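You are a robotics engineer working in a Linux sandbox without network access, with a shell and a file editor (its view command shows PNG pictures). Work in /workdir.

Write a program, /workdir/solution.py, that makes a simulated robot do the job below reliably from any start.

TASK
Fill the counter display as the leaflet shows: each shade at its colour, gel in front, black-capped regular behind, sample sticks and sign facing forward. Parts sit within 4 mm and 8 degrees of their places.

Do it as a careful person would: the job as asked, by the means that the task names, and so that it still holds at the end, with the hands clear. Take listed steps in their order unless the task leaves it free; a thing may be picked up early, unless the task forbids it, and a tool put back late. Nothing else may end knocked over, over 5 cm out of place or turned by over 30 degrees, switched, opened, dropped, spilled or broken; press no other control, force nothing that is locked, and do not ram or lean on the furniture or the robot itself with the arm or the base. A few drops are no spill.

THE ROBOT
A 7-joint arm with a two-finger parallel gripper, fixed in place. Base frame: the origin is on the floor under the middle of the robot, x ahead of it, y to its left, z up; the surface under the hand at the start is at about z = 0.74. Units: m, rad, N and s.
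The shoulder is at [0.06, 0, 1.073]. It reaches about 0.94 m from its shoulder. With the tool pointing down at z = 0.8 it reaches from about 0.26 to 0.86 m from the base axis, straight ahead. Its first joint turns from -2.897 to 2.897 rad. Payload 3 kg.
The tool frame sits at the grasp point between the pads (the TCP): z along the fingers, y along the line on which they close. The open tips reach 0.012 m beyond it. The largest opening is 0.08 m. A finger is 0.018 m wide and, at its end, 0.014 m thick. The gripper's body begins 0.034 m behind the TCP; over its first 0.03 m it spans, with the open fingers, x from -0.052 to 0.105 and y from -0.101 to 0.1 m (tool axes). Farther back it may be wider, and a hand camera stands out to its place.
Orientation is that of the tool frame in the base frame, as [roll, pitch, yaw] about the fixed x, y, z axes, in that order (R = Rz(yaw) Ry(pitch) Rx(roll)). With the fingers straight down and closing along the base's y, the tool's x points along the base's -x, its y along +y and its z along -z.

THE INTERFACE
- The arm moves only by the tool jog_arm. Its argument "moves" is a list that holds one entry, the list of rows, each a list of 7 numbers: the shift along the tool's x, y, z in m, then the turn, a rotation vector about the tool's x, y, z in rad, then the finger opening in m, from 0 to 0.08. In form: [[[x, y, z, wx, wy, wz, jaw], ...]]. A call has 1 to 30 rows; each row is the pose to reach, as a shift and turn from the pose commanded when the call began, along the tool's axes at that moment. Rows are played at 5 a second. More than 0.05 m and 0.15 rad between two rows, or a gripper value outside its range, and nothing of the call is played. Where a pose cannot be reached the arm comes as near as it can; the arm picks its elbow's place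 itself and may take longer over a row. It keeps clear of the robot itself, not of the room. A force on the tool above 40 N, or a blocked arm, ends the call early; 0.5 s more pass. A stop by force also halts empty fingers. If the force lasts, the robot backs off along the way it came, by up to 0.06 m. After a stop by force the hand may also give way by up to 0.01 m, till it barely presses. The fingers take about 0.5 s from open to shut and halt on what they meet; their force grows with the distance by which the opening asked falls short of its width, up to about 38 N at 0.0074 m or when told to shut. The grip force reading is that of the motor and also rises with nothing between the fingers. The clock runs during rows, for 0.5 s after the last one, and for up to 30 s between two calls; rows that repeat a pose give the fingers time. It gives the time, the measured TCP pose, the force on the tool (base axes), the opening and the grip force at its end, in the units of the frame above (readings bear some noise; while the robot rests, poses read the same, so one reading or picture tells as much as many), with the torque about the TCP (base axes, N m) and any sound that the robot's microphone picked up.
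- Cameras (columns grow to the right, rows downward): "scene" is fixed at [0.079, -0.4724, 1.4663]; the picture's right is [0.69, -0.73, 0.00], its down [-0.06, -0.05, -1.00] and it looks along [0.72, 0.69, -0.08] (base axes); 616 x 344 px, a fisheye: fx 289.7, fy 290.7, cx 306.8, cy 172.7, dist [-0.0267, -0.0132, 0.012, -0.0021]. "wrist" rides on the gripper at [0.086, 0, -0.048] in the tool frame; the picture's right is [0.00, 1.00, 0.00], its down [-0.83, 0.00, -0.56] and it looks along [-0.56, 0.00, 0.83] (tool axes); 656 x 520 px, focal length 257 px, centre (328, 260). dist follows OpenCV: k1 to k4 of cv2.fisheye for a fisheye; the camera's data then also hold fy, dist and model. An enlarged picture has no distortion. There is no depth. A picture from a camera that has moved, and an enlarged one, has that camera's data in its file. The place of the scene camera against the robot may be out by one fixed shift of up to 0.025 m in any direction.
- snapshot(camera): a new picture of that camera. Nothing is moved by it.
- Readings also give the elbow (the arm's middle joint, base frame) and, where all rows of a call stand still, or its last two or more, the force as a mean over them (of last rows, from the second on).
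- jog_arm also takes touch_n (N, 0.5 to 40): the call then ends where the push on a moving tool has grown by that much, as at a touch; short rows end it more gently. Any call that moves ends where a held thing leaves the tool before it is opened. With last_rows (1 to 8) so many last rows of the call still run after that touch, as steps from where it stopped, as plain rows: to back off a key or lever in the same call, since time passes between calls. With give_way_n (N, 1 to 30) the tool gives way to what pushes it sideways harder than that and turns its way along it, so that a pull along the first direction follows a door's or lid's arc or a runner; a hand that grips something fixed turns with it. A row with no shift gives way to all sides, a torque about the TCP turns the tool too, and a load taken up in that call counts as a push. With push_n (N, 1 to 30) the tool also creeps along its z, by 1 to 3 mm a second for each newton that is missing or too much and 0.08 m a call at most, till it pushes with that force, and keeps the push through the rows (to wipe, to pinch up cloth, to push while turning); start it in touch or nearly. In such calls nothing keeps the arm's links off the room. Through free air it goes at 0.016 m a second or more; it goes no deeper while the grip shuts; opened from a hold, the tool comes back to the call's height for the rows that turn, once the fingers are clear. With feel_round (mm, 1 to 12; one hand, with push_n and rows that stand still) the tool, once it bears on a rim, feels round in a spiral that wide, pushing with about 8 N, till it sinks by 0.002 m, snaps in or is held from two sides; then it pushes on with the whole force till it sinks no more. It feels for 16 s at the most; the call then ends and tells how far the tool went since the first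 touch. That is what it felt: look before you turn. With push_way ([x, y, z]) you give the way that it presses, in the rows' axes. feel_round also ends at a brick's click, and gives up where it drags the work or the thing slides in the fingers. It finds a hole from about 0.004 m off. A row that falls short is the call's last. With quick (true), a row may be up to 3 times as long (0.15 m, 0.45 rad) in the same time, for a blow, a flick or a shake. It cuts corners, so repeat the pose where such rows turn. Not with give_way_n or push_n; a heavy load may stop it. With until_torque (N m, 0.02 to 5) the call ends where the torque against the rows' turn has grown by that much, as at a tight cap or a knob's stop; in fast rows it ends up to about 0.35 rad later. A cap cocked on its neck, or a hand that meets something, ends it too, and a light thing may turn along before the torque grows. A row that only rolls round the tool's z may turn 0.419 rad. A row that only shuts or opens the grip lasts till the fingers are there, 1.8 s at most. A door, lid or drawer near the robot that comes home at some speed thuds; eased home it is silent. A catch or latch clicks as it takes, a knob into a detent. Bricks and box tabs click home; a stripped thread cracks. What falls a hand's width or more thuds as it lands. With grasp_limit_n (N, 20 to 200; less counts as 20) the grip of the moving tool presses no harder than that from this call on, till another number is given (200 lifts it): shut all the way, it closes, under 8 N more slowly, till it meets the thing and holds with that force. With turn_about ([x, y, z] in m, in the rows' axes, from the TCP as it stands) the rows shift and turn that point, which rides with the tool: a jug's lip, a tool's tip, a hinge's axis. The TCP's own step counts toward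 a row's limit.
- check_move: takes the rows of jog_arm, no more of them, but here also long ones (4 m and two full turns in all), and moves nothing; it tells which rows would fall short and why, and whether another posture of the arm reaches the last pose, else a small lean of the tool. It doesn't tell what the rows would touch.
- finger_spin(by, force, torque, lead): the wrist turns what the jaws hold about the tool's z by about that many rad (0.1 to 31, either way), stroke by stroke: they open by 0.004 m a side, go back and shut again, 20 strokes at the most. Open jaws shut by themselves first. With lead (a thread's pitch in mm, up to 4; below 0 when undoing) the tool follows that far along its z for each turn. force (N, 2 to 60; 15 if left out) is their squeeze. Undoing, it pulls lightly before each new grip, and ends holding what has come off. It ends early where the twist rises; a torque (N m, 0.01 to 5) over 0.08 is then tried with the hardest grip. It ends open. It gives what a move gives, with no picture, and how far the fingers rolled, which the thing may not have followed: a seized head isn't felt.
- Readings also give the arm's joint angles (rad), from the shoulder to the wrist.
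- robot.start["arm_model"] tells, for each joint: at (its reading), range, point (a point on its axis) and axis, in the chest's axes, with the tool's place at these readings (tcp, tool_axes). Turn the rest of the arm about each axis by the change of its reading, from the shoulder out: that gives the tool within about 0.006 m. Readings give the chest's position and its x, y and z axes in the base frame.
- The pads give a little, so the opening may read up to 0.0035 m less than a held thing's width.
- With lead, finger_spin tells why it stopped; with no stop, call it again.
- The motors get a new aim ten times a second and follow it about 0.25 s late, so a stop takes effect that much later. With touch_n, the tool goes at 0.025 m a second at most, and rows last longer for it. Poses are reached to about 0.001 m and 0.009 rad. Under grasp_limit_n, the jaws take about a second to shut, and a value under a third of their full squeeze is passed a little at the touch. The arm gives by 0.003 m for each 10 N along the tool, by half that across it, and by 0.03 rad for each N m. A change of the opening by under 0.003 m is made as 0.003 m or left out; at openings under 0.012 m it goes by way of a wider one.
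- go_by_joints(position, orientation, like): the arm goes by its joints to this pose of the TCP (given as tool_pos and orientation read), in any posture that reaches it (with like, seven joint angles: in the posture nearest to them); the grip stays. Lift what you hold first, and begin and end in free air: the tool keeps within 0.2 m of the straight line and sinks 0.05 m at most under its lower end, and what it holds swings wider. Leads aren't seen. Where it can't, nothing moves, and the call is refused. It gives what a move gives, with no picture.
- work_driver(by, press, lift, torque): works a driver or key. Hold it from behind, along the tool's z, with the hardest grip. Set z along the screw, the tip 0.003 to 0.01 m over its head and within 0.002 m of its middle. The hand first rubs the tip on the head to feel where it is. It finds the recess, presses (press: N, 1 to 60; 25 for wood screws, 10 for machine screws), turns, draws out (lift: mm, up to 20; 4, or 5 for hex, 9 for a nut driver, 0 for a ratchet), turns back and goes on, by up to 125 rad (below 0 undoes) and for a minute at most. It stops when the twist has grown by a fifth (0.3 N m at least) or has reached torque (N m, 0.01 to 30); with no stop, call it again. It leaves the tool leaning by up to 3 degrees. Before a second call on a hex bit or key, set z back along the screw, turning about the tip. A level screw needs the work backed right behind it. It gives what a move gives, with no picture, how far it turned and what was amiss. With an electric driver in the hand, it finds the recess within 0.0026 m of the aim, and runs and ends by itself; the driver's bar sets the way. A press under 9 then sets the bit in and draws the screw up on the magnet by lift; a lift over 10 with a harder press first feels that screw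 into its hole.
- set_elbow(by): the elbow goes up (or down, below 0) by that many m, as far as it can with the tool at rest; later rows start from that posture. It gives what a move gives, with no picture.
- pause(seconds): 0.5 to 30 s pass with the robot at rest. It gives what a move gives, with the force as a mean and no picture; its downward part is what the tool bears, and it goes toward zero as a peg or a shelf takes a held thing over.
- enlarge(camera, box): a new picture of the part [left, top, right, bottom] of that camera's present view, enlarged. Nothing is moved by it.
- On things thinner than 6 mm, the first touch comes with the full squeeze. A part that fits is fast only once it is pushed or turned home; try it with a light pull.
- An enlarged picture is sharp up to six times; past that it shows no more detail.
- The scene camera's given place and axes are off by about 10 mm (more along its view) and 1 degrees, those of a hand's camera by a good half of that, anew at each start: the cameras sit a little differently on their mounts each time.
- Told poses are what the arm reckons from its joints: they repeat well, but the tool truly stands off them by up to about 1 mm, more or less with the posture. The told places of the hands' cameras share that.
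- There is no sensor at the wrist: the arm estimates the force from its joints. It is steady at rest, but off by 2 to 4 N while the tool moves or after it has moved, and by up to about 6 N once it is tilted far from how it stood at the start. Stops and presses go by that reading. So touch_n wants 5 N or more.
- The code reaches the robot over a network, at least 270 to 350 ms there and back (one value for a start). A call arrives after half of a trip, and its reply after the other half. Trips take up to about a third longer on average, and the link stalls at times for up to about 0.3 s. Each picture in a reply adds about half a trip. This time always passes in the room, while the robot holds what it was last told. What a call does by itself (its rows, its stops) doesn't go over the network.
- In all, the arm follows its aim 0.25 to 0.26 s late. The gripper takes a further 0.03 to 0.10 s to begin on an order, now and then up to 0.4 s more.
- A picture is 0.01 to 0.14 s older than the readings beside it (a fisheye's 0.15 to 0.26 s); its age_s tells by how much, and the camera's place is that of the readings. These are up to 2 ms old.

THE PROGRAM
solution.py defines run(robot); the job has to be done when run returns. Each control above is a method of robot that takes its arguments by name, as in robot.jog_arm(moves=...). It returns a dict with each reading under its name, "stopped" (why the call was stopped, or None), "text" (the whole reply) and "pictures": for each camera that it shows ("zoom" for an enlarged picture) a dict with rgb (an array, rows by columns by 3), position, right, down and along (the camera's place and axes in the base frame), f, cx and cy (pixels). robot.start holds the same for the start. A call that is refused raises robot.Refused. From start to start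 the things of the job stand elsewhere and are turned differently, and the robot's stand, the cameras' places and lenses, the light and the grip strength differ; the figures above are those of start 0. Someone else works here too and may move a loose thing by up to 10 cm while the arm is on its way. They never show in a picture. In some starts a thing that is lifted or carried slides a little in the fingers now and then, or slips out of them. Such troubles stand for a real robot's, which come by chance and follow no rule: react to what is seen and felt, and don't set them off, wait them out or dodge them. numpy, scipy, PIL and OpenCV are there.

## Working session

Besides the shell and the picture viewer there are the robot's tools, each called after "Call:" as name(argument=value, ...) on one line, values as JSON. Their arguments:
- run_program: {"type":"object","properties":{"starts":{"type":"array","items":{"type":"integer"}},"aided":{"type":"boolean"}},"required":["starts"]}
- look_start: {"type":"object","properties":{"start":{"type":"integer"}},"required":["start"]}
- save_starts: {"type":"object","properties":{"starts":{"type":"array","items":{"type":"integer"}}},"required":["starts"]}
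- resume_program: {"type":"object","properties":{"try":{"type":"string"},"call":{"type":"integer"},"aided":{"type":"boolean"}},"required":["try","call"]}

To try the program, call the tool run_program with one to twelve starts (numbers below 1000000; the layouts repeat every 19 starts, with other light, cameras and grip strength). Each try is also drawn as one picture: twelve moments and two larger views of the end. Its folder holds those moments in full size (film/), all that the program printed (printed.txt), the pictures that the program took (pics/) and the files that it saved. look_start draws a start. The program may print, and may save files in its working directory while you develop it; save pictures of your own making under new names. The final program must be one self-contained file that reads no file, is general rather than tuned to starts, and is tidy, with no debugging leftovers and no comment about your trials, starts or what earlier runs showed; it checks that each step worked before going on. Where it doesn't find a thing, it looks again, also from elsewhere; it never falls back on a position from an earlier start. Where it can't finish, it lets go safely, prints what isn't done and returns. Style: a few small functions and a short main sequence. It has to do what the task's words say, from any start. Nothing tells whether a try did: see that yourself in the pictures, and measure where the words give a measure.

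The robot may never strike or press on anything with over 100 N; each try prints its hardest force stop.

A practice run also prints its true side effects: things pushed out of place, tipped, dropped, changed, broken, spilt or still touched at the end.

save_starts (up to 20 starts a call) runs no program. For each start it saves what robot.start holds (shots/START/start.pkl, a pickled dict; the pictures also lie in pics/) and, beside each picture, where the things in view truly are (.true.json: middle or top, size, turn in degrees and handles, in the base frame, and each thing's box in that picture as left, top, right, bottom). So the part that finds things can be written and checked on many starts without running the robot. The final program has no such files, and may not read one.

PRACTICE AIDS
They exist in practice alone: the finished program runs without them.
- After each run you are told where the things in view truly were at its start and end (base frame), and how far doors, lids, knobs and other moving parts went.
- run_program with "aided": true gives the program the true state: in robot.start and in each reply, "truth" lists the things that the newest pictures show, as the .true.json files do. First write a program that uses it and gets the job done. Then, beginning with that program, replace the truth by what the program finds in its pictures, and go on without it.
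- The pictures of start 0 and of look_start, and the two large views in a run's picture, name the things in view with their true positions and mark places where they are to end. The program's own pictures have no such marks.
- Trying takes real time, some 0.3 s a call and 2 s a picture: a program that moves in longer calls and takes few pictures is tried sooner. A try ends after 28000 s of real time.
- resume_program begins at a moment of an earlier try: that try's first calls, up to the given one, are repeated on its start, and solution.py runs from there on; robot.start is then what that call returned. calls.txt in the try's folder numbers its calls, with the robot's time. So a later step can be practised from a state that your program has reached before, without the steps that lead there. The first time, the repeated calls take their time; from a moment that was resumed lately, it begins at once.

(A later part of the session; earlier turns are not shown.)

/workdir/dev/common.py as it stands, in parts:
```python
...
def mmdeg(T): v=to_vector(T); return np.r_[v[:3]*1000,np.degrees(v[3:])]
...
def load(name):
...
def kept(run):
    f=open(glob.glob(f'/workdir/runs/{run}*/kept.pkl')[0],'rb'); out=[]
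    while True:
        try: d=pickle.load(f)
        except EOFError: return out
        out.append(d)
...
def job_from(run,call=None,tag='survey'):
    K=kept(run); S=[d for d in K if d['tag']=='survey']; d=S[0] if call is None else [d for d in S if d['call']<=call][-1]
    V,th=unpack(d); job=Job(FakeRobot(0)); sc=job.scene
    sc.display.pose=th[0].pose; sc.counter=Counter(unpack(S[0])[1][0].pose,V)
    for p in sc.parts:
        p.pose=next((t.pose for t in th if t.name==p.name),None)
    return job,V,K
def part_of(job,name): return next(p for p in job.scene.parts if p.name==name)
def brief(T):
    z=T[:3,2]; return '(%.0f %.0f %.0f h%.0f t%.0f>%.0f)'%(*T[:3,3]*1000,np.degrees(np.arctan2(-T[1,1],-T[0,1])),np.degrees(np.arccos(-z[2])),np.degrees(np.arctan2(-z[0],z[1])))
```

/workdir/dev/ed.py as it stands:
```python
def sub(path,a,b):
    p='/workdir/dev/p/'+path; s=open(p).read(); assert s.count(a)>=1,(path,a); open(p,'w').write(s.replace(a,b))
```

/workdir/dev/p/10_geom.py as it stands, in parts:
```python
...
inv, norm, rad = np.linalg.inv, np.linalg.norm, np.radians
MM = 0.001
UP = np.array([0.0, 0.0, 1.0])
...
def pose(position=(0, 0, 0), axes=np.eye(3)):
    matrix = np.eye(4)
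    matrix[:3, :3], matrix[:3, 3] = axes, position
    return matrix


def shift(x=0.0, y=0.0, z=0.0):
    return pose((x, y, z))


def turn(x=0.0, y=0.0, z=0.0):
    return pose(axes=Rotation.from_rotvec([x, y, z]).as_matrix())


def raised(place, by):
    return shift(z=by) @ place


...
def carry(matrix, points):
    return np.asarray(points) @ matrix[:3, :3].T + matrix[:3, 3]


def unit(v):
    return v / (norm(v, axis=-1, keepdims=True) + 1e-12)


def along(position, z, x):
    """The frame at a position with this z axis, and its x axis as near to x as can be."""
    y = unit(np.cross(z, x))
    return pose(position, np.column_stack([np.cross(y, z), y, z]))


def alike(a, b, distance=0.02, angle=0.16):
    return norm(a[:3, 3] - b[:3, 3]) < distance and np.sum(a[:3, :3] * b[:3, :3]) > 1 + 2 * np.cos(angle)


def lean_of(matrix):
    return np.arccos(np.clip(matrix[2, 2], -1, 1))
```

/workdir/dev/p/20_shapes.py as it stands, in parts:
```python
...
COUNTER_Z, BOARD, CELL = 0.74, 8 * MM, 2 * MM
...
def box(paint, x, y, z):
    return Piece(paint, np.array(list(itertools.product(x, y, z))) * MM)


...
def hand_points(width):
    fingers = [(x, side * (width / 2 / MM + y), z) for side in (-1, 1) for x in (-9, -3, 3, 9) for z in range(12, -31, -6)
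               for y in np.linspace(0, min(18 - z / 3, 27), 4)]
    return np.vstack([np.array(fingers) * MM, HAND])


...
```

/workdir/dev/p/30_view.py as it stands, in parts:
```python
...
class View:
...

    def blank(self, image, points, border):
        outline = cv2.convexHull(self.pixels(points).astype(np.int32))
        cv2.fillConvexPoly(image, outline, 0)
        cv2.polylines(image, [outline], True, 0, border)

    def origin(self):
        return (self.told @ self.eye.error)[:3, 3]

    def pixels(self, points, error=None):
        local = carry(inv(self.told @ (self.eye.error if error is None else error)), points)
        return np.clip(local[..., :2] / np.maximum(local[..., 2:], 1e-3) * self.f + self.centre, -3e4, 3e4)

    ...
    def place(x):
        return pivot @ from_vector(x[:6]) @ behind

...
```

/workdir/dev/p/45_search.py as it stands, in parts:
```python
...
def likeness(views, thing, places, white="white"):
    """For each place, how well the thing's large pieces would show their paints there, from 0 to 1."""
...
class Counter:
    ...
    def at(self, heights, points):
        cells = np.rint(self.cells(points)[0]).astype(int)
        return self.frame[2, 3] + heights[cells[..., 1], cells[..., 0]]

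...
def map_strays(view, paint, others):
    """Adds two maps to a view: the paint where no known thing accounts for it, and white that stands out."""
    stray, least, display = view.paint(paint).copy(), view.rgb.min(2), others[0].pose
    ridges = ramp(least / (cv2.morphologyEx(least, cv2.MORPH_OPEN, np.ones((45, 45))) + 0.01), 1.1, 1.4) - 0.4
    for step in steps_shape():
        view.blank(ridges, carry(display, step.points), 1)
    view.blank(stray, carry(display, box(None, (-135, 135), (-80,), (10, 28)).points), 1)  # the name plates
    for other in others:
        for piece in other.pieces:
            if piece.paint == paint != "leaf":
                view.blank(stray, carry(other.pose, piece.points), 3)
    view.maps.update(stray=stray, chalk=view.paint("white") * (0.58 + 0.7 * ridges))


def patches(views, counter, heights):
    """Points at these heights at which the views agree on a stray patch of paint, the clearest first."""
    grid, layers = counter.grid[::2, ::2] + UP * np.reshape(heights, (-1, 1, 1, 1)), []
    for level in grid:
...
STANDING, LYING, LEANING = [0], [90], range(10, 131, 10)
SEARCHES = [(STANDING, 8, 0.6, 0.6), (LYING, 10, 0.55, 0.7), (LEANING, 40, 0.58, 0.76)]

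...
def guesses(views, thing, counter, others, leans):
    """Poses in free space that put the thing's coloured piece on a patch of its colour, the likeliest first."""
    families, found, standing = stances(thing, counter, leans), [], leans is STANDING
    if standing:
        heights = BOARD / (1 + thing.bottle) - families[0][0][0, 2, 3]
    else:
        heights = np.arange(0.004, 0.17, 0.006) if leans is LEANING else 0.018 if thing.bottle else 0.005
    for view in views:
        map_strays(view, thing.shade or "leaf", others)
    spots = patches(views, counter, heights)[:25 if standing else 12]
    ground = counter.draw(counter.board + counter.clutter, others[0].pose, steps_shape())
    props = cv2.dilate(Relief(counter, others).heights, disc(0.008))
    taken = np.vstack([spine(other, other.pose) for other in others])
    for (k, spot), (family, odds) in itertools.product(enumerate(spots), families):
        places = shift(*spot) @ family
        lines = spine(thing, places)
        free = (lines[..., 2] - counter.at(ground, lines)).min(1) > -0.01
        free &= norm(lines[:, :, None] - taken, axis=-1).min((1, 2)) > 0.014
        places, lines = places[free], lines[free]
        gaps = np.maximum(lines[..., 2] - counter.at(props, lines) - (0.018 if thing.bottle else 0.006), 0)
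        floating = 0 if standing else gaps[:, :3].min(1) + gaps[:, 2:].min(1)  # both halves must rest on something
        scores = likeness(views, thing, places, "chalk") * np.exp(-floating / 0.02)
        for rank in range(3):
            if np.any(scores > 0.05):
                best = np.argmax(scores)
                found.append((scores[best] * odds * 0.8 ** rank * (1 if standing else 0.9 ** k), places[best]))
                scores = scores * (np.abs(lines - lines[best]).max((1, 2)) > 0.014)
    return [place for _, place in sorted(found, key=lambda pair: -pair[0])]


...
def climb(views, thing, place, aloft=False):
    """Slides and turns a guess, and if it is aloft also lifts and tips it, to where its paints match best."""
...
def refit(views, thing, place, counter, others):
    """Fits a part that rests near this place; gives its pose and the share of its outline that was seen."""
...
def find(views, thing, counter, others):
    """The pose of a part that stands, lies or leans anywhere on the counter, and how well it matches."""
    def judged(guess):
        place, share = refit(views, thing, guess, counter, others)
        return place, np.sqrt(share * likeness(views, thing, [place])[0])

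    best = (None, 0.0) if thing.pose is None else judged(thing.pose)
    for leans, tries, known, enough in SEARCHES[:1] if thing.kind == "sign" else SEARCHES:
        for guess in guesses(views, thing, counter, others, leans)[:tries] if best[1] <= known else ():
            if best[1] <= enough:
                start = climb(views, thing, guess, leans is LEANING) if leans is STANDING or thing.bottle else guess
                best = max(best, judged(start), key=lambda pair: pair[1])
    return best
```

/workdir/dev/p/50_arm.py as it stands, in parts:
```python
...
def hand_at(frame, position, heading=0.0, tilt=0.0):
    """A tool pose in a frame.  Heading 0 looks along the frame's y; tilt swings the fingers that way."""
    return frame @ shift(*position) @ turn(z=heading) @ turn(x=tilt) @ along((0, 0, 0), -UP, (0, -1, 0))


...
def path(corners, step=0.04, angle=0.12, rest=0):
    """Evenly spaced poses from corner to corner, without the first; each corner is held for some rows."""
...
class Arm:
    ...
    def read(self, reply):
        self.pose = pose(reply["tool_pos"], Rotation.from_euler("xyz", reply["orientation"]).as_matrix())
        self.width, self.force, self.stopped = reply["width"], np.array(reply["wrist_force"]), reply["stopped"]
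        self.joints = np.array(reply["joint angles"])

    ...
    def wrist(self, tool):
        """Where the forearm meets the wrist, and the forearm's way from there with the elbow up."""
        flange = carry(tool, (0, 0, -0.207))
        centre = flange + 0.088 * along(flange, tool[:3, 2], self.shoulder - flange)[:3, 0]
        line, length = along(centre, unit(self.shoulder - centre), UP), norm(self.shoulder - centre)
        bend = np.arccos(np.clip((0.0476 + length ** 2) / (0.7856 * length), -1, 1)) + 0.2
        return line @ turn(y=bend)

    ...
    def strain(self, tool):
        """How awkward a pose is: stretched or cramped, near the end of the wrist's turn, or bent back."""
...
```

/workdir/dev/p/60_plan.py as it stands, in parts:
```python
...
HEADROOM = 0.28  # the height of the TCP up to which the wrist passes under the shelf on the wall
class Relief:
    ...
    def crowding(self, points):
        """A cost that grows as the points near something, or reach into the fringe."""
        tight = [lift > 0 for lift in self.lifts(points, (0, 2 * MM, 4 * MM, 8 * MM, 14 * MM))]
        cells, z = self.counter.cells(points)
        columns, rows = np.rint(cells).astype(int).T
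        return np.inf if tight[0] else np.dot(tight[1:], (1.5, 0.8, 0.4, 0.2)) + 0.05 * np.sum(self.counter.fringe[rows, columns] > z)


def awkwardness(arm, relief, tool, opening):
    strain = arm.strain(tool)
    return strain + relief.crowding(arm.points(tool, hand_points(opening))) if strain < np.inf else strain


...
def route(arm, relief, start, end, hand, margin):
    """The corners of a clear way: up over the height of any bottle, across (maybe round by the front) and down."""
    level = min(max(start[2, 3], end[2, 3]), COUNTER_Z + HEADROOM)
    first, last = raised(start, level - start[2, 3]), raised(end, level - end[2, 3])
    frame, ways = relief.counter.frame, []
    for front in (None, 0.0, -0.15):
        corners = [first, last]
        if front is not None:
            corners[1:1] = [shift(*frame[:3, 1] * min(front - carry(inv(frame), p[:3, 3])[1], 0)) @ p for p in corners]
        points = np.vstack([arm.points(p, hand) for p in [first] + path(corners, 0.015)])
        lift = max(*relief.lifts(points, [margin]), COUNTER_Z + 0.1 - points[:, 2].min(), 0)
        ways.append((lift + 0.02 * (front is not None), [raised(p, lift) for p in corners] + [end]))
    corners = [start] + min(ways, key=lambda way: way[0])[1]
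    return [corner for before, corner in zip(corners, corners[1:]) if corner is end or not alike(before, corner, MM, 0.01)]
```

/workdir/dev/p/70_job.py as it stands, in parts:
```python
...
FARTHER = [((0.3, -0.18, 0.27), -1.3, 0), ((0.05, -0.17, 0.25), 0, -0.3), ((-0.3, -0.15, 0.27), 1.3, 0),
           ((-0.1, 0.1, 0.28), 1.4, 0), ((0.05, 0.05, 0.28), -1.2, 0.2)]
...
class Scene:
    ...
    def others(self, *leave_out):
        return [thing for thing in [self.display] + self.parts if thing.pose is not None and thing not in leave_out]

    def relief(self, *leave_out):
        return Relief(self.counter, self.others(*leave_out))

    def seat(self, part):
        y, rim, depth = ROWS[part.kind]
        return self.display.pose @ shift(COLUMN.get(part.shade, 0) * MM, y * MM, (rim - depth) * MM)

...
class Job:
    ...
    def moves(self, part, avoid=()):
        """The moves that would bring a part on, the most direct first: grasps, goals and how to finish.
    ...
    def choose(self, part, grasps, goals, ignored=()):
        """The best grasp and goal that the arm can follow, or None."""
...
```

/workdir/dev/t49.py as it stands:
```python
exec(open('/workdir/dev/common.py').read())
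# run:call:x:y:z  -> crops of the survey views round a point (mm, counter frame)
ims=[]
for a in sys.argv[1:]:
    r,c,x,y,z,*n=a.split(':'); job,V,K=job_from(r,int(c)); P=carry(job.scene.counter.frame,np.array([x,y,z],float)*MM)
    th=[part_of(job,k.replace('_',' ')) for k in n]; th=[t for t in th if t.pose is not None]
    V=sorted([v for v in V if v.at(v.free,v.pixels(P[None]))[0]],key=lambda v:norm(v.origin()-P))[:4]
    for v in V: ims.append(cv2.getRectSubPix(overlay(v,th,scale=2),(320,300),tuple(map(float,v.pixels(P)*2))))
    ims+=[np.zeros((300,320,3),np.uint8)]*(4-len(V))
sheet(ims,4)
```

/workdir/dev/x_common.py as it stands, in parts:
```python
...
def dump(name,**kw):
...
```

```bash
cd /workdir/dev; cp -r p p_bak021; cat > t52.py <<'EOF'
exec(open('/workdir/dev/common.py').read())
import os
# regression: lying sticks in kept surveys
if not os.path.exists('cases.pkl'):
    C=[]
    for folder in sorted(glob.glob('/workdir/runs/0[12]*')):
        if not os.path.exists(folder+'/kept.pkl'): continue
        run=os.path.basename(folder)
        try: S=[d for d in kept(run) if d['tag']=='survey']
        except Exception as e: continue
        last={}
        for d in S:
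            for k,s,p in d['things']:
                if k=='stick' and lean_of(p)>0.2 and not (s in last and alike(last[s],p,0.01,0.2)) and len(d['views'])>=8:
                    C.append((run,d['call'],s,p))
                if k=='stick': last[s]=p
    C.append(('021_start103',349,'yellow',None))
    pickle.dump(C,open('cases.pkl','wb'))
C=pickle.load(open('cases.pkl','rb')); n,m=int(sys.argv[1]),int(sys.argv[2])
for run,call,s,old in C[n::m]:
    try: job,V,K=job_from(run,call)
    except Exception as e: print(run,e); continue
    sc=job.scene; sc.rack.pose=sc.counter.frame; p=part_of(job,s+' stick'); p.pose=None; F=inv(sc.counter.frame)
    t=time.time(); place,match=find(V,p,sc.counter,sc.others(p))
    ends=lambda P:(carry(F@P,[[0,0,0],[0,0,.1]])*1000).ravel().round()
    print(run,call,s,'%.2f'%match,'off',None if old is None else np.abs(ends(old)-ends(place)).max(),ends(place),'%.1f'%place[2,1],'%.0fs'%(time.time()-t),flush=True)
EOF
python - <<'EOF'
exec(open('/workdir/dev/ed.py').read())
sub('45_search.py','''    view.blank(stray, carry(display, box(None, (-135, 135), (-80,), (10, 28)).points), 1)  # the name plates
    for other in others:
        for piece in other.pieces:
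            if piece.paint == paint != "leaf":
                view.blank(stray, carry(other.pose, piece.points), 3)
''','''    view.blank(stray, carry(display, box(None, (-135, 135), (-80,), (10, 28)).points), 1)  # the name plates
    for other in others:
        for piece in other.pieces:
            points = carry(other.pose, piece.points)
            if piece.paint == "leaf":  # the sign's print has many colours, but a stick may lean in front of it
                stray *= (1 + view.blank(np.ones_like(stray), points, 1)) / 2
            elif piece.paint == paint and other.kind == "display":  # not the holes in its rings
                view.blank(stray, points, int(9 * MM * view.f / norm(points[0] - view.origin())) + 3, fill=False)
            elif piece.paint == paint:
                view.blank(stray, points, 3)
''')
sub('30_view.py','''    def blank(self, image, points, border):
        outline = cv2.convexHull(self.pixels(points).astype(np.int32))
        cv2.fillConvexPoly(image, outline, 0)
        cv2.polylines(image, [outline], True, 0, border)
''','''    def blank(self, image, points, border, fill=True):
        outline = cv2.convexHull(self.pixels(points).astype(np.int32))
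        if fill:
            cv2.fillConvexPoly(image, outline, 0)
        return cv2.polylines(image, [outline], True, 0, border)
''')
sub('45_search.py','''        free = (lines[..., 2] - counter.at(ground, lines)).min(1) > -0.01
        free &= norm(lines[:, :, None] - taken, axis=-1).min((1, 2)) > 0.014
        places, lines = places[free], lines[free]
        gaps = np.maximum(lines[..., 2] - counter.at(props, lines) - (0.018 if thing.bottle else 0.006), 0)
        floating = 0 if standing else gaps[:, :3].min(1) + gaps[:, 2:].min(1)  # both halves must rest on something
''','''        sunk = np.maximum(counter.at(ground, lines) - lines[..., 2], 0).max(1)
        free = (sunk < 0.01) & (norm(lines[:, :, None] - taken, axis=-1).min((1, 2)) > 0.014)
        places, lines = places[free], lines[free]
        gaps = np.maximum(lines[..., 2] - counter.at(props, lines) - (0.018 if thing.bottle else 0.006), 0)
        floating = 0 if standing else gaps[:, :3].min(1) + gaps[:, 2:].min(1) + sunk[free]  # both halves must rest on something
''')
EOF
python t52.py 999 1; python -c "
import pickle;print(len(pickle.load(open('cases.pkl','rb'))))"
(timeout 560 python t52.py 0 2 > r0.txt 2>&1 &  timeout 560 python t52.py 1 2 > r1.txt 2>&1; wait); sort r0.txt r1.txt
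```

```text
120
013_start29 152 yellow 0.87 off 0.0 [ -37. -212.    1.  -31. -312.    1.] -1.0 4s
013_start31 149 blue 0.76 off 5.0 [-230.   -6.    9. -268.  -98.   15.] 0.0 7s
013_start31 149 purple 0.95 off 0.0 [280. -16.   8. 182. -36.   9.] -1.0 2s
013_start34 174 orange 0.91 off 1.0 [ -68.  -86.   11.  -84. -184.    0.] -1.0 2s
014_start40 167 orange 0.79 off 0.0 [-68.  24.  60. -74.  58. 154.] -0.3 15s
014_start40 167 pink 0.87 off 0.0 [ 359. -266.    4.  276. -211.    4.] 1.0 4s
014_start40 279 orange 0.95 off 7.0 [ 440. -273.    2.  362. -211.    1.] -1.0 2s
014_start40 480 yellow 0.85 off 0.0 [ 251.  -12.    9.  246. -112.    9.] -1.0 6s
014_start40 623 yellow 0.95 off 1.0 [ 404. -228.    1.  320. -174.    3.] -1.0 5s
014_start40 70 pink 0.87 off 0.0 [229. -26.  12. 157. -96.  12.] 1.0 3s
014_start40 762 blue 0.87 off 0.0 [  58. -158.    4.   96. -250.    3.] 1.0 4s
014_start40 809 blue 0.88 off 0.0 [ 401. -269.    3.  321. -210.    4.] 1.0 3s
014_start40 809 purple 0.85 off 0.0 [185.  53.  11. 186. -47.  11.] 1.0 5s
014_start43 119 orange 0.72 off 0.0 [-209.  129.   10. -239.   34.    9.] -1.0 5s
014_start43 119 pink 0.90 off 1.0 [ 283. -264.    4.  197. -213.    3.] 1.0 4s
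014_start43 431 blue 0.83 off 0.0 [  65.  -63.   38.   88. -154.    3.] 0.9 13s
014_start43 488 blue 0.83 off 0.0 [ 285. -223.    4.  197. -177.    4.] 1.0 2s
014_start43 70 pink 0.82 off 0.0 [ 109.  -67.   37.   83. -158.    3.] 0.9 13s
014_start45 163 orange 0.83 off 0.0 [-124.  -12.   48.  -25.  -19.   52.] 1.0 7s
014_start45 198 yellow 0.90 off 0.0 [  14. -141.    2.  -86. -149.   -0.] -1.0 5s
014_start45 340 yellow 0.94 off 0.0 [ 324. -265.    1.  237. -215.    2.] -1.0 5s
014_start45 443 green 0.85 off 0.0 [ -83. -133.    4.  -87. -233.    3.] 1.0 5s
014_start45 476 green 0.87 off 0.0 [ 157. -200.    4.   65. -240.    4.] 1.0 5s
014_start45 524 green 0.86 off 1.0 [ 322. -263.    4.  236. -213.    3.] 1.0 5s
014_start45 559 orange 0.80 off 0.0 [-138.  -26.   49.  -40.  -43.   53.] 1.0 12s
014_start45 559 purple 0.76 off 0.0 [ 100. -138.    7.  146. -227.    5.] -0.0 4s
014_start45 70 pink 0.93 off 0.0 [-147. -127.   10. -204.  -45.    8.] -1.0 5s
015_start46 110 orange 0.88 off 0.0 [-66.  31.  56. -72.  70. 148.] -0.4 15s
015_start46 149 yellow 0.93 off 0.0 [  87.  -87.   11.   57. -182.    1.] -1.0 5s
015_start46 187 yellow 0.89 off 1.0 [ 400. -268.    1.  319. -210.    2.] -1.0 5s
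015_start46 253 green 0.51 off 0.0 [-171.   86.    6. -171.  -14.    7.] -1.0 30s
015_start46 321 purple 0.85 off 0.0 [ 110.  -59.   40.  104. -152.    4.] 0.9 12s
015_start46 356 purple 0.89 off 11.0 [ 401. -267.    4.  318. -211.    4.] 1.0 3s
015_start46 395 purple 0.94 off 0.0 [ 166. -143.    3.  219. -228.    1.] -1.0 4s
015_start46 430 purple 0.95 off 1.0 [ 400. -269.    1.  320. -209.    2.] -1.0 4s
015_start47 132 pink 0.96 off 3.0 [ 434. -277.    1.  360. -209.    1.] -1.0 3s
015_start47 165 orange 0.78 off 1.0 [-124.    1.   55.  -26.  -20.   53.] -0.0 19s
015_start47 198 yellow 0.75 off 0.0 [271. 140.  27. 274.  41.  11.] 1.0 32s
015_start47 70 pink 0.62 off 0.0 [ 225.  -14.    4.  193. -108.   13.] -0.0 8s
015_start49 238 yellow 0.84 off 1.0 [  22.  -53.   44.   30. -144.    4.] 0.9 14s
015_start49 275 yellow 0.90 off 2.0 [ 322. -268.    4.  239. -212.    4.] 1.0 5s
015_start49 324 orange 0.50 off 10.0 [-177.    2.   10. -165.  -97.   15.] -0.0 28s
015_start49 324 yellow 0.94 off 0.0 [ 172. -191.    2.  221. -279.    0.] -1.0 5s
015_start49 375 green 0.69 off 0.0 [-184.    7.   26. -182.  -92.   11.] -1.0 30s
015_start49 375 orange 0.52 off 2.0 [-177.    2.    9. -164.  -96.   17.] -0.0 27s
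015_start49 468 orange 0.53 off 0.0 [-177.    2.   29. -166.  -96.   14.] 0.0 30s
015_start49 468 purple 0.69 off 0.0 [ 161.  -48.   27.  195. -139.    6.] -0.0 29s
015_start49 84 pink 0.88 off 0.0 [231.  80.  12. 230. -20.  11.] 1.0 5s
017_start52 158 blue 0.81 off 1.0 [ 65. -25.  40.  66.  63.  86.] -0.9 12s
017_start52 196 blue 0.90 off 1.0 [-273. -181.    3. -367. -217.   -1.] -1.0 3s
017_start66 119 green 0.88 off 0.0 [  17.  -55.   42.   16. -148.    3.] 0.9 15s
017_start66 157 green 0.87 off 7.0 [ 394. -273.    3.  320. -206.    4.] 1.0 5s
017_start66 312 green 0.89 off 0.0 [ 359. -177.    2.  367. -276.   -1.] -1.0 5s
017_start66 349 green 0.94 off 1.0 [ 399. -269.    0.  321. -205.    1.] -1.0 5s
020_start100 152 pink 0.95 off 1.0 [ 320. -265.    1.  238. -209.    1.] -1.0 5s
020_start100 205 orange 0.91 off 0.0 [ -57.  -58.   41.  -50. -150.    2.] 0.9 11s
020_start100 244 orange 0.86 off 0.0 [ 285. -221.    4.  195. -176.    4.] 1.0 2s
020_start100 294 orange 0.90 off 0.0 [ 253. -191.    2.  303. -278.   -1.] -1.0 2s
020_start100 347 yellow 0.88 off 0.0 [-106. -101.   10.  -16. -144.    4.] 1.0 5s
020_start100 383 yellow 0.93 off 0.0 [ 254. -190.    2.  305. -277.    0.] -1.0 5s
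020_start100 435 green 0.86 off 0.0 [ -68.  -57.   41.  -47. -147.    3.] 0.9 14s
020_start100 471 green 0.83 off 0.0 [ 284. -224.    5.  197. -174.    4.] 1.0 5s
020_start100 507 green 0.95 off 0.0 [ 250. -191.    3.  315. -267.   -1.] -1.0 5s
020_start100 560 blue 0.85 off 0.0 [  71.  -57.   41.   76. -149.    3.] 0.9 13s
020_start100 596 blue 0.83 off 0.0 [ 284. -223.    3.  196. -176.    3.] 1.0 3s
020_start100 632 blue 0.92 off 0.0 [ 253. -191.    3.  302. -278.   -0.] -1.0 4s
020_start100 684 purple 0.89 off 0.0 [ 116.  -55.   42.  106. -146.    2.] 0.9 13s
020_start100 720 purple 0.86 off 0.0 [ 284. -224.    4.  196. -176.    3.] 1.0 3s
020_start100 756 purple 0.95 off 0.0 [ 253. -190.    2.  304. -276.   -0.] -1.0 4s
020_start100 81 pink 0.83 off 0.0 [-110.   35.   59. -111.   71.  153.] -0.4 15s
020_start102 110 pink 0.95 off 1.0 [-281. -210.    3. -360. -271.   -1.] -1.0 4s
020_start102 162 orange 0.90 off 0.0 [ -55. -109.    4. -154. -125.    3.] 1.0 2s
020_start102 266 yellow 0.75 off 0.0 [ 18.  -5.  60. -82.  -4.  53.] -0.0 33s
020_start102 301 green 0.85 off 0.0 [ 34. -24.  47.  -2.  64.  79.] -0.9 14s
020_start102 340 green 0.95 off 0.0 [-281. -209.    3. -360. -271.   -1.] -1.0 5s
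020_start102 393 blue 0.93 off 0.0 [ -42.  -92.   11.  -98. -173.   -0.] -1.0 15s
020_start102 393 yellow 0.51 off 0.0 [ 23. -35.  47. -77. -45.  51.] 1.0 28s
020_start102 464 blue 0.95 off 0.0 [-282. -209.    3. -361. -270.   -0.] -1.0 4s
020_start102 75 pink 0.91 off 0.0 [-112.  -62.   39. -138. -150.    1.] -0.9 14s
020_start106 107 pink 0.95 off 1.0 [ 320. -269.    1.  241. -208.    1.] -1.0 5s
020_start106 156 pink 0.89 off 0.0 [ -92.    5.   62. -144.   90.   61.] -1.0 12s
020_start106 193 pink 0.87 off 0.0 [ -60. -204.    4. -146. -152.    3.] 1.0 4s
020_start106 228 pink 0.90 off 0.0 [ 243. -266.    3.  158. -213.    2.] 1.0 4s
020_start106 261 pink 0.85 off 0.0 [ 296. -322.    3.  212. -269.    4.] 1.0 4s
020_start106 300 pink 0.91 off 0.0 [ 183. -233.    4.   84. -243.    2.] 1.0 3s
020_start106 336 pink 0.94 off 0.0 [ 172. -194.    3.  224. -279.    0.] -1.0 4s
020_start106 389 orange 0.92 off 1.0 [ -64.  -53.   44.  -62. -144.    3.] 0.9 12s
020_start106 425 orange 0.93 off 11.0 [ 284. -262.    3.  198. -211.    3.] 1.0 2s
020_start106 462 orange 0.92 off 0.0 [  24. -169.    2.  111. -219.   -0.] -1.0 2s
020_start106 514 yellow 0.76 off 0.0 [ 112.  -73.   34.   62. -155.    4.] 1.0 14s
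020_start106 552 yellow 0.93 off 0.0 [ 279. -269.    1.  197. -211.    1.] -1.0 5s
020_start106 605 green 0.84 off 5.0 [ 30. -24.  43.  23.  67.  84.] -0.9 14s
020_start106 665 green 0.93 off 0.0 [ 242. -265.    1.  157. -212.    1.] -1.0 5s
020_start106 718 blue 0.92 off 0.0 [  68. -170.    1.   81.  -76.   32.] -1.0 22s
020_start106 73 pink 0.70 off 8.0 [-106.  -29.   45.  -95.   61.   87.] -0.9 30s
020_start106 774 purple 0.88 off 0.0 [ 113.  -57.   41.  115. -149.    3.] 0.9 14s
020_start106 810 purple 0.89 off 2.0 [ 280. -270.    3.  199. -212.    3.] 1.0 3s
020_start106 846 purple 0.96 off 0.0 [ 174. -192.    3.  223. -279.   -0.] -1.0 4s
021_start103 112 pink 0.95 off 0.0 [ 324. -266.    1.  239. -215.    1.] -1.0 4s
021_start103 180 orange 0.90 off 0.0 [ -97.  -57.   41. -110. -149.    3.] 0.9 13s
021_start103 220 orange 0.92 off 1.0 [ 326. -265.    3.  238. -217.    3.] 1.0 3s
021_start103 257 orange 0.91 off 0.0 [ 251. -191.    3.  303. -276.    0.] -1.0 1s
021_start103 295 orange 0.93 off 0.0 [ 325. -266.    1.  239. -215.    1.] -1.0 2s
021_start103 384 green 0.93 off 0.0 [  30. -182.    2.   33.  -82.   10.] -1.0 5s
021_start103 525 purple 0.75 off 21.0 [186. 150.  28. 190.  51.  12.] 1.0 29s
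021_start103 75 pink 0.94 off 0.0 [ -30. -102.    2.  -77. -191.    1.] -1.0 4s
021_start109 119 pink 0.87 off 1.0 [  87. -212.    4.   -9. -183.    2.] 1.0 3s
021_start109 216 orange 0.85 off 0.0 [-113.  -53.   43. -116. -144.    3.] 0.9 14s
021_start109 293 orange 0.91 off 0.0 [  91. -191.    3.  141. -278.   -1.] -1.0 1s
021_start109 384 yellow 0.86 off 1.0 [ 122. -223.    3.   35. -174.    4.] 1.0 5s
021_start109 478 green 0.87 off 0.0 [ 18. -25.  43.  13.  67.  84.] -0.9 13s
```

```bash
cd /workdir/dev; sed -i 's/^for run,call,s,old in C\[n::m\]:/for run,call,s,old in (C[n::m] if m else C[n:]):/' t52.py; timeout 400 python t52.py 115 0; python t49.py 015_start46:253:-171:36:15:green_stick 015_start49:324:-171:-45:15:orange_stick 020_start102:393:-27:-40:50:yellow_stick; cp m.png m2.png
```

```text
021_start109 384 yellow 0.86 off 1.0 [ 122. -223.    3.   35. -174.    4.] 1.0 5s
021_start109 421 yellow 0.93 off 0.0 [  92. -193.    3.  142. -279.   -1.] -1.0 5s
021_start109 478 green 0.87 off 0.0 [ 18. -25.  43.  13.  67.  84.] -0.9 13s
021_start109 515 green 0.91 off 1.0 [ 159. -269.    2.   80. -208.    0.] -1.0 5s
021_start103 349 yellow 0.93 off None [-22. -85.  51. -22.  15.  48.] -1.0 14s
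```

View /workdir/dev/m2.png

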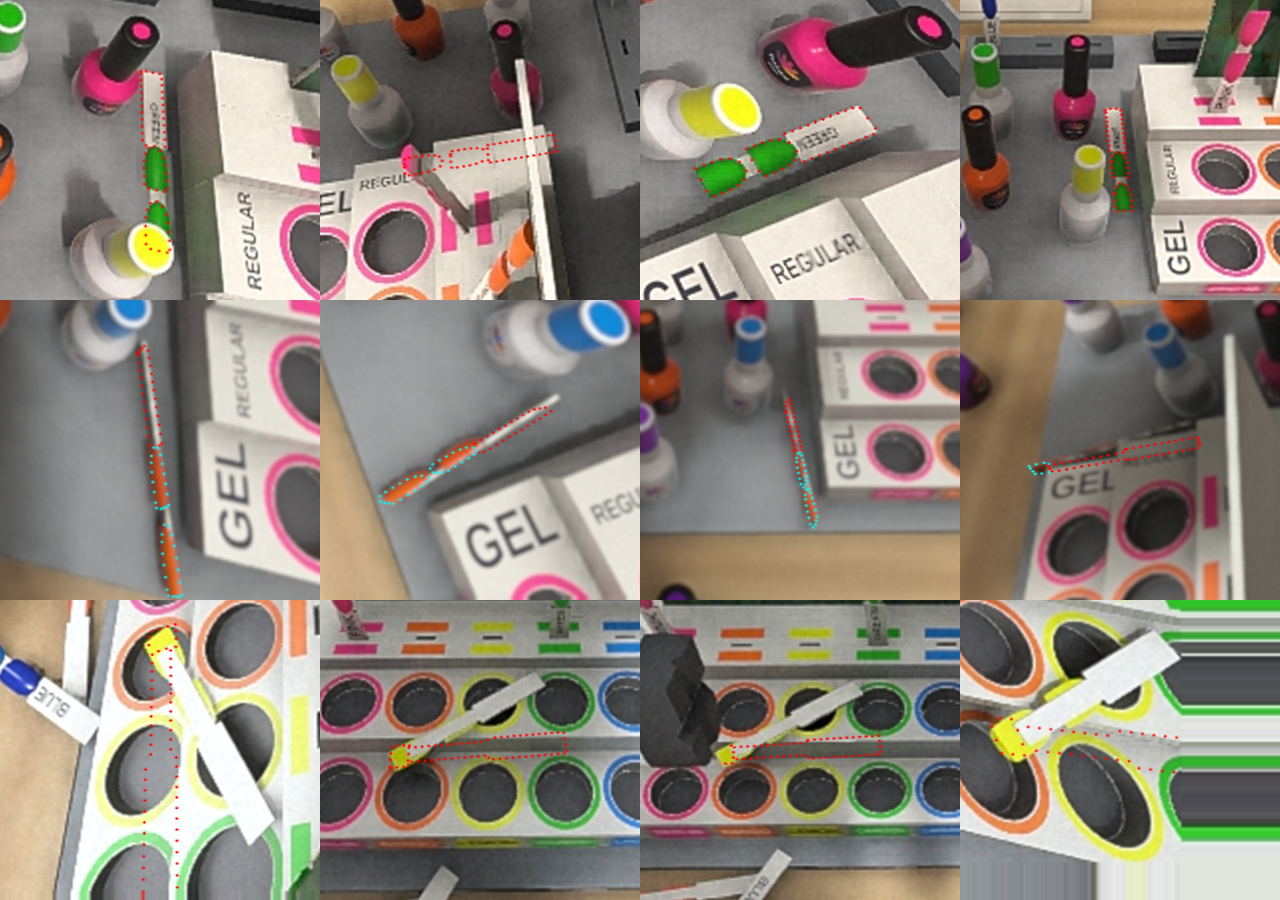

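```bash
cd /workdir/dev; python - <<'EOF'
exec(open('/workdir/dev/ed.py').read())
sub('45_search.py','for rank in range(3):','for rank in range(12 if k < 2 else 3):')
sub('45_search.py','scores[best] * odds * 0.8 ** rank *','scores[best] * odds * (1 + rank) ** -0.35 *')
sub('45_search.py','(LEANING, 40, 0.58, 0.76)','(LEANING, 70, 0.58, 0.76)')
EOF
cat > t53.py <<'EOF'
exec(open('/workdir/dev/common.py').read())
for a in sys.argv[1:]:
    run,call,s=a.split(':'); job,V,K=job_from(run,int(call))
    sc=job.scene; sc.rack.pose=sc.counter.frame; p=part_of(job,s+' stick'); p.pose=None; F=inv(sc.counter.frame)
    t=time.time(); place,match=find(V,p,sc.counter,sc.others(p))
    ends=lambda P:(carry(F@P,[[0,0,0],[0,0,.1]])*1000).ravel().round()
    print(run,call,s,'%.2f'%match,ends(place),'%.1f'%place[2,1],'%.0fs'%(time.time()-t),flush=True)
EOF
(python t53.py 020_start102:393:yellow 020_start102:266:yellow 015_start49:324:orange 020_start106:73:pink 015_start47:198:yellow > r0.txt &  python t53.py 021_start103:525:purple 021_start103:349:yellow 015_start49:375:green 015_start49:468:purple 020_start106:718:blue 014_start40:167:orange > r1.txt; wait); cat r0.txt r1.txt
```

```text
020_start102 393 yellow 0.51 [ 23. -35.  47. -77. -45.  51.] 1.0 43s
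020_start102 266 yellow 0.75 [ 18.  -5.  60. -82.  -4.  53.] -0.0 40s
015_start49 324 orange 0.50 [-177.    2.   10. -165.  -97.   15.] -0.0 33s
020_start106 73 pink 0.70 [-106.  -29.   45.  -95.   61.   87.] -0.9 27s
015_start47 198 yellow 0.75 [271. 140.  27. 274.  41.  11.] 1.0 30s
021_start103 525 purple 0.75 [186. 150.  28. 190.  51.  12.] 1.0 36s
021_start103 349 yellow 0.93 [-22. -85.  51. -22.  15.  48.] -1.0 13s
015_start49 375 green 0.69 [-184.    7.   26. -182.  -92.   11.] -1.0 40s
015_start49 468 purple 0.69 [ 161.  -48.   27.  195. -139.    6.] -0.0 31s
020_start106 718 blue 0.92 [  68. -170.    1.   81.  -76.   32.] -1.0 15s
014_start40 167 orange 0.79 [-68.  24.  60. -74.  58. 154.] -0.3 10s
```

```bash
cd /workdir/dev; cat > t51.py <<'EOF'
exec(open('/workdir/dev/common.py').read())
job,V,K=job_from('020_start102',393); sc=job.scene; sc.rack.pose=sc.counter.frame; p=part_of(job,'yellow stick'); others=sc.others(p); F=sc.counter.frame
a,b=np.array([8,8,51.])*MM,np.array([-77,-45,51.])*MM
g=F@along(a,unit(b-a),np.cross(UP,unit(b-a)))
if g[2,1]<0: g=g@turn(z=np.pi)
for v in V: map_strays(v,'yellow',others)
for k in range(2):
    print(likeness(V,p,[g]),likeness(V,p,[g],'chalk'))
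    g,s=refit(V,p,g,sc.counter,others); print(s,np.sqrt(s*likeness(V,p,[g])[0]),carry(inv(F)@g,[[0,0,0],[0,0,.1]])*1000,g[2,1])
print((carry(inv(F),patches(V,sc.counter,np.arange(0.004,0.17,0.006))[:12])*1000).round())
G=guesses(V,p,sc.counter,others,LEANING)
for k,x in enumerate(G[:200]):
    e=carry(inv(F)@x,[[0,0,0],[0,0,.1]])*1000
    if norm(e[1]-b*1000)<25 and x[2,1]>0.5: print(k,e.ravel().round(),round(x[2,1],2),likeness(V,p,[x],'chalk'))
EOF
timeout 550 python t51.py
```

```text
[0.7] [0.49]
0.863517060367454 0.8836794955923228 [[  8.83   5.7   51.76]
 [-75.51 -48.04  51.4 ]] 0.9999866705769861
[0.9] [0.63]
0.863517060367454 0.8838290957172241 [[  8.83   5.7   51.77]
 [-75.51 -48.04  51.41]] 0.9999865967970413
[[ -70.  -46.   52.]
 [-378.  194.   82.]
 [-370.  174.   94.]
 [  78.   74.  166.]
 [  94.   74.  166.]
 [-366.  162.  100.]
 [  54.  110.  142.]
 [ -78.   78.  160.]
 [  22.   74.  166.]
 [-242.  194.   88.]
 [  42.  126.  130.]
 [-238.  118.  130.]]
1 [-164.  -31.   53.  -65.  -47.   52.] 1.0 [0.53]
4 [ 24. -31.  52. -75. -47.  53.] 1.0 [0.52]
11 [ -3.  21.  52. -73. -49.  53.] 1.0 [0.48]
16 [ -6. -98.   5. -73. -43.  55.] 0.87 [0.47]
23 [-137.   21.   53.  -66.  -49.   52.] 1.0 [0.47]
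33 [-159.  -12.   53.  -65.  -48.   52.] 1.0 [0.45]
40 [-134.  -98.    5.  -67.  -43.   55.] 0.87 [0.44]
50 [-150.    6.   53.  -66.  -49.   52.] 1.0 [0.4]
55 [-150.  -87.   20.  -66.  -44.   54.] 0.94 [0.42]
63 [-129.   27.   69.  -67.  -50.   52.] 0.98 [0.45]
69 [-84.  46.  69. -69. -51.  52.] 0.98 [0.44]
75 [-102. -129.   20.  -68.  -42.   54.] 0.94 [0.42]
```

```bash
cd /workdir/dev; python - <<'EOF'
exec(open('/workdir/dev/ed.py').read())
sub('45_search.py','for rank in range(12 if k < 2 else 3):','for rank in range(3 if k else 6):')
sub('45_search.py','(LEANING, 70, 0.58, 0.76)','(LEANING, 40, 0.58, 0.76)')
sub('45_search.py','''        for guess in guesses(views, thing, counter, others, leans)[:tries] if best[1] <= known else ():
            if best[1] <= enough:
                start = climb(views, thing, guess, leans is LEANING) if leans is STANDING or thing.bottle else guess
                best = max(best, judged(start), key=lambda pair: pair[1])
''','''        for guess in guesses(views, thing, counter, others, leans)[:tries] if best[1] <= known else ():
            if best[1] <= enough and thing.kind == "stick" and leans is not STANDING:  # on white, it may climb astray
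                best = max(best, judged(guess), key=lambda pair: pair[1])
            if best[1] <= enough:
                best = max(best, judged(climb(views, thing, guess, leans is LEANING)), key=lambda pair: pair[1])
''')
EOF
(python t53.py 020_start102:393:yellow 020_start102:266:yellow 015_start49:324:orange 020_start106:73:pink 015_start47:198:yellow > r0.txt &  python t53.py 021_start103:525:purple 021_start103:349:yellow 015_start49:375:green 015_start49:468:purple 020_start106:718:blue 015_start46:253:green > r1.txt; wait); cat r0.txt r1.txt
```

```text
020_start102 393 yellow 0.88 [  9.   6.  52. -75. -48.  51.] 1.0 22s
020_start102 266 yellow 0.87 [ 18.  -1.  55. -82.  -5.  55.] -0.0 24s
015_start49 324 orange 0.50 [-177.    2.   10. -165.  -97.   15.] -0.0 40s
020_start106 73 pink 0.88 [-109.  -24.   37.  -95.   60.   88.] -0.9 15s
015_start47 198 yellow 0.75 [271. 140.  27. 274.  41.  11.] 1.0 39s
021_start103 525 purple 0.75 [186. 150.  28. 190.  51.  12.] 1.0 39s
021_start103 349 yellow 0.93 [-22. -85.  51. -22.  15.  48.] -1.0 14s
015_start49 375 green 0.79 [-183.    8.   20. -182.  -91.   11.] -1.0 15s
015_start49 468 purple 0.69 [ 161.  -48.   27.  195. -139.    6.] -0.0 38s
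020_start106 718 blue 0.92 [  68. -170.    1.   81.  -76.   32.] -1.0 26s
015_start46 253 green 0.51 [-171.   86.    6. -171.  -14.    7.] -1.0 37s
```

```bash
cd /workdir/dev; python - <<'EOF'
exec(open('/workdir/dev/ed.py').read())
sub('60_plan.py','''    level = min(max(start[2, 3], end[2, 3]), COUNTER_Z + HEADROOM)
    first, last = raised(start, level - start[2, 3]), raised(end, level - end[2, 3])
''','''    for level in np.minimum(sorted((start[2, 3], end[2, 3]), reverse=True), COUNTER_Z + HEADROOM):
        first, last = raised(start, level - start[2, 3]), raised(end, level - end[2, 3])
        if max(arm.strain(first), arm.strain(last)) < 1:  # else the way is kept low, where the arm reaches farther
            break
''')
EOF
cat > t54.py <<'EOF'
exec(open('/workdir/dev/common.py').read())
job,V,K=job_from('021_start109',700); sc=job.scene; sc.rack.pose=sc.counter.frame; F=inv(sc.rack.pose); arm=job.arm
p=part_of(job,'purple stick'); arm.aim=hand_at(sc.rack.pose,*FARTHER[-1]); print(mmdeg(F@p.pose))
def reaches(*t):
    print([(brief(F@x),round(norm(arm.wrist(x)[:3,3]-arm.shoulder),3)) for x in t]); return True
arm.reaches=reaches
for g,goals,fin in job.moves(p):
    plan=job.choose(p,g,goals); print('  ',fin.__name__,plan and brief(F@p.pose@plan[0].tool))
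EOF
python t54.py; grep -a -A3 "^\[62[0-9]\]" ../runs/021_start109/log.txt | cut -c1-420 | tail -12
```

```text
[184.61 146.63   8.28  -2.15  -0.45  -0.  ]
   insert None
[624]   found blue gel 0.88 [-161.46 -134.31   16.12   92.03    0.3     0.19]
[624] purple stick 2.79 take (184 150 97 h0 t18>-1) leave (110 32 133 h0 t20>0)
[625]   short: 10 would fall short: row 2 (row 2: the arm is stretched; short by 0.004 m and 0.017 rad; another posture of the arm reaches the last pose) [ 1.81  0.58 -0.67  1.55  0.24  0.99  0.76]
[626]   short: 4 would fall short: row 2 (row 2: the arm is stretched; short by 0.004 m and 0.017 rad; another posture of the arm reaches the last pose) [ 1.81  0.58 -0.67  1.55  0.24  0.99  0.76]
[626] purple stick 2.79 take (184 150 97 h0 t18>-1) leave (110 32 133 h0 t20>0)
[627]   short: 10 would fall short: row 2 (row 2: the arm is stretched; short by 0.004 m and 0.017 rad; another posture of the arm reaches the last pose) [ 1.81  0.58 -0.67  1.55  0.24  0.99  0.76]
[628]   short: 4 would fall short: row 2 (row 2: the arm is stretched; short by 0.004 m and 0.017 rad; another posture of the arm reaches the last pose) [ 1.81  0.58 -0.67  1.55  0.24  0.99  0.76]
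[628] purple stick 2.79 take (184 150 97 h0 t18>-1) leave (110 32 133 h0 t20>0)
[629]   short: 10 would fall short: row 2 (row 2: the arm is stretched; short by 0.004 m and 0.017 rad; another posture of the arm reaches the last pose) [ 1.81  0.58 -0.67  1.55  0.24  0.99  0.76]
[630]   short: 4 would fall short: row 2 (row 2: the arm is stretched; short by 0.004 m and 0.017 rad; another posture of the arm reaches the last pose) [ 1.81  0.58 -0.67  1.55  0.24  0.99  0.76]
[630] GIVE UP purple stick
[630] RESULT purple stick False
```

```bash
cd /workdir/dev; cat > t54.py <<'EOF'
exec(open('/workdir/dev/common.py').read())
job,V,K=job_from('021_start109',700); sc=job.scene; sc.rack.pose=sc.counter.frame; F=inv(sc.rack.pose); arm=job.arm
p=part_of(job,'purple stick'); print(mmdeg(F@p.pose),'sign',mmdeg(F@sc.sign.pose), 'frame',mmdeg(sc.rack.pose))
rel=sc.relief(p); rel2=sc.relief(p,*[b for b in sc.parts if b.bottle])
for lean in (-2.2,0,2):
  P=sc.rack.pose@shift(0.185,0.1441,0.026)@turn(x=rad(lean))@shift(z=-0.018)
  for at in (89,92,95):
   for tilt in (10,15,20,25,30,35):
    tool=P@hand_at(np.eye(4),(0,0,at*MM),0,rad(tilt)); pts=arm.points(tool,hand_points(0.024))
    leave=sc.seat(p)@hand_at(np.eye(4),(0,0,at*MM),0,rad(tilt))
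    print(lean,at,tilt,'stretch %.3f'%norm(arm.wrist(tool)[:3,3]-arm.shoulder),'crowd %.1f %.1f'%(rel.crowding(pts),rel2.crowding(pts)),'leave %.1f'%awkwardness(arm,rel,leave,0.016),end=' | ' if tilt not in (20,35) else '\n')
EOF
python t54.py; tail -c 900 t46.py
```

```text
[184.61 146.63   8.28  -2.15  -0.45  -0.  ] sign [-1.41 66.5  44.02 -3.36  0.11  0.22] frame [239.2  624.41 739.85  -0.13  -0.    -0.04]
-2.2 89 10 stretch 0.742 crowd 0.0 0.0 leave 0.6 | -2.2 89 15 stretch 0.728 crowd 0.0 0.0 leave 0.6 | -2.2 89 20 stretch 0.715 crowd 0.2 0.2 leave 0.6
-2.2 89 25 stretch 0.703 crowd inf inf leave 0.6 | -2.2 89 30 stretch 0.693 crowd inf inf leave 0.7 | -2.2 89 35 stretch 0.684 crowd inf inf leave 1.0
-2.2 92 10 stretch 0.742 crowd 0.0 0.0 leave 0.6 | -2.2 92 15 stretch 0.728 crowd 0.0 0.0 leave 0.6 | -2.2 92 20 stretch 0.715 crowd 0.2 0.2 leave 0.6
-2.2 92 25 stretch 0.703 crowd inf inf leave 0.6 | -2.2 92 30 stretch 0.692 crowd inf inf leave 0.7 | -2.2 92 35 stretch 0.683 crowd inf inf leave 1.0
-2.2 95 10 stretch 0.742 crowd 0.0 0.0 leave 0.6 | -2.2 95 15 stretch 0.728 crowd 0.0 0.0 leave 0.6 | -2.2 95 20 stretch 0.714 crowd 0.2 0.2 leave 0.6
-2.2 95 25 stretch 0.703 crowd 2.9 2.9 leave 0.2 | -2.2 95 30 stretch 0.692 crowd inf inf leave 0.3 | -2.2 95 35 stretch 0.683 crowd inf inf leave 0.6
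0 89 10 stretch 0.733 crowd 0.0 0.0 leave 0.6 | 0 89 15 stretch 0.719 crowd 0.2 0.2 leave 0.6 | 0 89 20 stretch 0.707 crowd 1.4 1.4 leave 0.6
0 89 25 stretch 0.696 crowd inf inf leave 0.6 | 0 89 30 stretch 0.686 crowd inf inf leave 0.7 | 0 89 35 stretch 0.678 crowd inf inf leave 1.0
0 92 10 stretch 0.733 crowd 0.0 0.0 leave 0.6 | 0 92 15 stretch 0.719 crowd 0.2 0.2 leave 0.6 | 0 92 20 stretch 0.707 crowd 0.6 0.6 leave 0.6
0 92 25 stretch 0.695 crowd inf inf leave 0.6 | 0 92 30 stretch 0.686 crowd inf inf leave 0.7 | 0 92 35 stretch 0.677 crowd inf inf leave 1.0
0 95 10 stretch 0.733 crowd 0.0 0.0 leave 0.6 | 0 95 15 stretch 0.719 crowd 0.2 0.2 leave 0.6 | 0 95 20 stretch 0.706 crowd 0.6 0.6 leave 0.6
0 95 25 stretch 0.695 crowd inf inf leave 0.2 | 0 95 30 stretch 0.685 crowd inf inf leave 0.3 | 0 95 35 stretch 0.677 crowd inf inf leave 0.6
2 89 10 stretch 0.725 crowd 0.0 0.0 leave 0.6 | 2 89 15 stretch 0.712 crowd 0.6 0.6 leave 0.6 | 2 89 20 stretch 0.700 crowd inf inf leave 0.6
2 89 25 stretch 0.690 crowd inf inf leave 0.6 | 2 89 30 stretch 0.680 crowd inf inf leave 0.7 | 2 89 35 stretch 0.673 crowd inf inf leave 1.0
2 92 10 stretch 0.725 crowd 0.0 0.0 leave 0.6 | 2 92 15 stretch 0.712 crowd 0.6 0.6 leave 0.6 | 2 92 20 stretch 0.700 crowd inf inf leave 0.6
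2 92 25 stretch 0.689 crowd inf inf leave 0.6 | 2 92 30 stretch 0.680 crowd inf inf leave 0.7 | 2 92 35 stretch 0.672 crowd inf inf leave 1.0
2 95 10 stretch 0.725 crowd 0.0 0.0 leave 0.6 | 2 95 15 stretch 0.711 crowd 0.6 0.6 leave 0.6 | 2 95 20 stretch 0.699 crowd 2.9 2.9 leave 0.6
2 95 25 stretch 0.689 crowd inf inf leave 0.2 | 2 95 30 stretch 0.679 crowd inf inf leave 0.3 | 2 95 35 stretch 0.672 crowd inf inf leave 0.6
unter.__new__(Counter); c.__dict__.update(old.__dict__); c.frame=F
    y=np.arange(420)[:,None]*CELL+c.corner[1]+np.zeros((1,650)); c.clutter=np.float32(y>0.29); c.fringe=c.clutter.copy()
    sc.counter=c; sc.display.pose=sc.rack.pose=F
    for p in sc.parts: p.pose=None
    for p in sc.parts:
        t=T.get(f'{p.shade} {p.kind} tester')
        if t and t['tilt']<20: p.pose=shift(*t['centre'][:2],t['centre'][2]-p.length/2)
    out=[]
    for lean in (3.3,0,-3.3):
        sc.sign.pose=sc.seat(sc.sign)@turn(x=rad(lean)); row=[]
        for x in (-185,185,228):
            p=part_of(job,'pink stick'); p.pose=F@shift(x*MM,0.1441,0.008); rel=sc.relief(p)
            best=min((g.cost+awkwardness(arm,rel,p.pose@g.tool,0.024),i) for i,g in enumerate(standing_grasps(p)))
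            row.append('%4.1f/%d'%(best[0],10+5*best[1]))
        out.append(' '.join(row))
    print(s,key,' | '.join(out))
```

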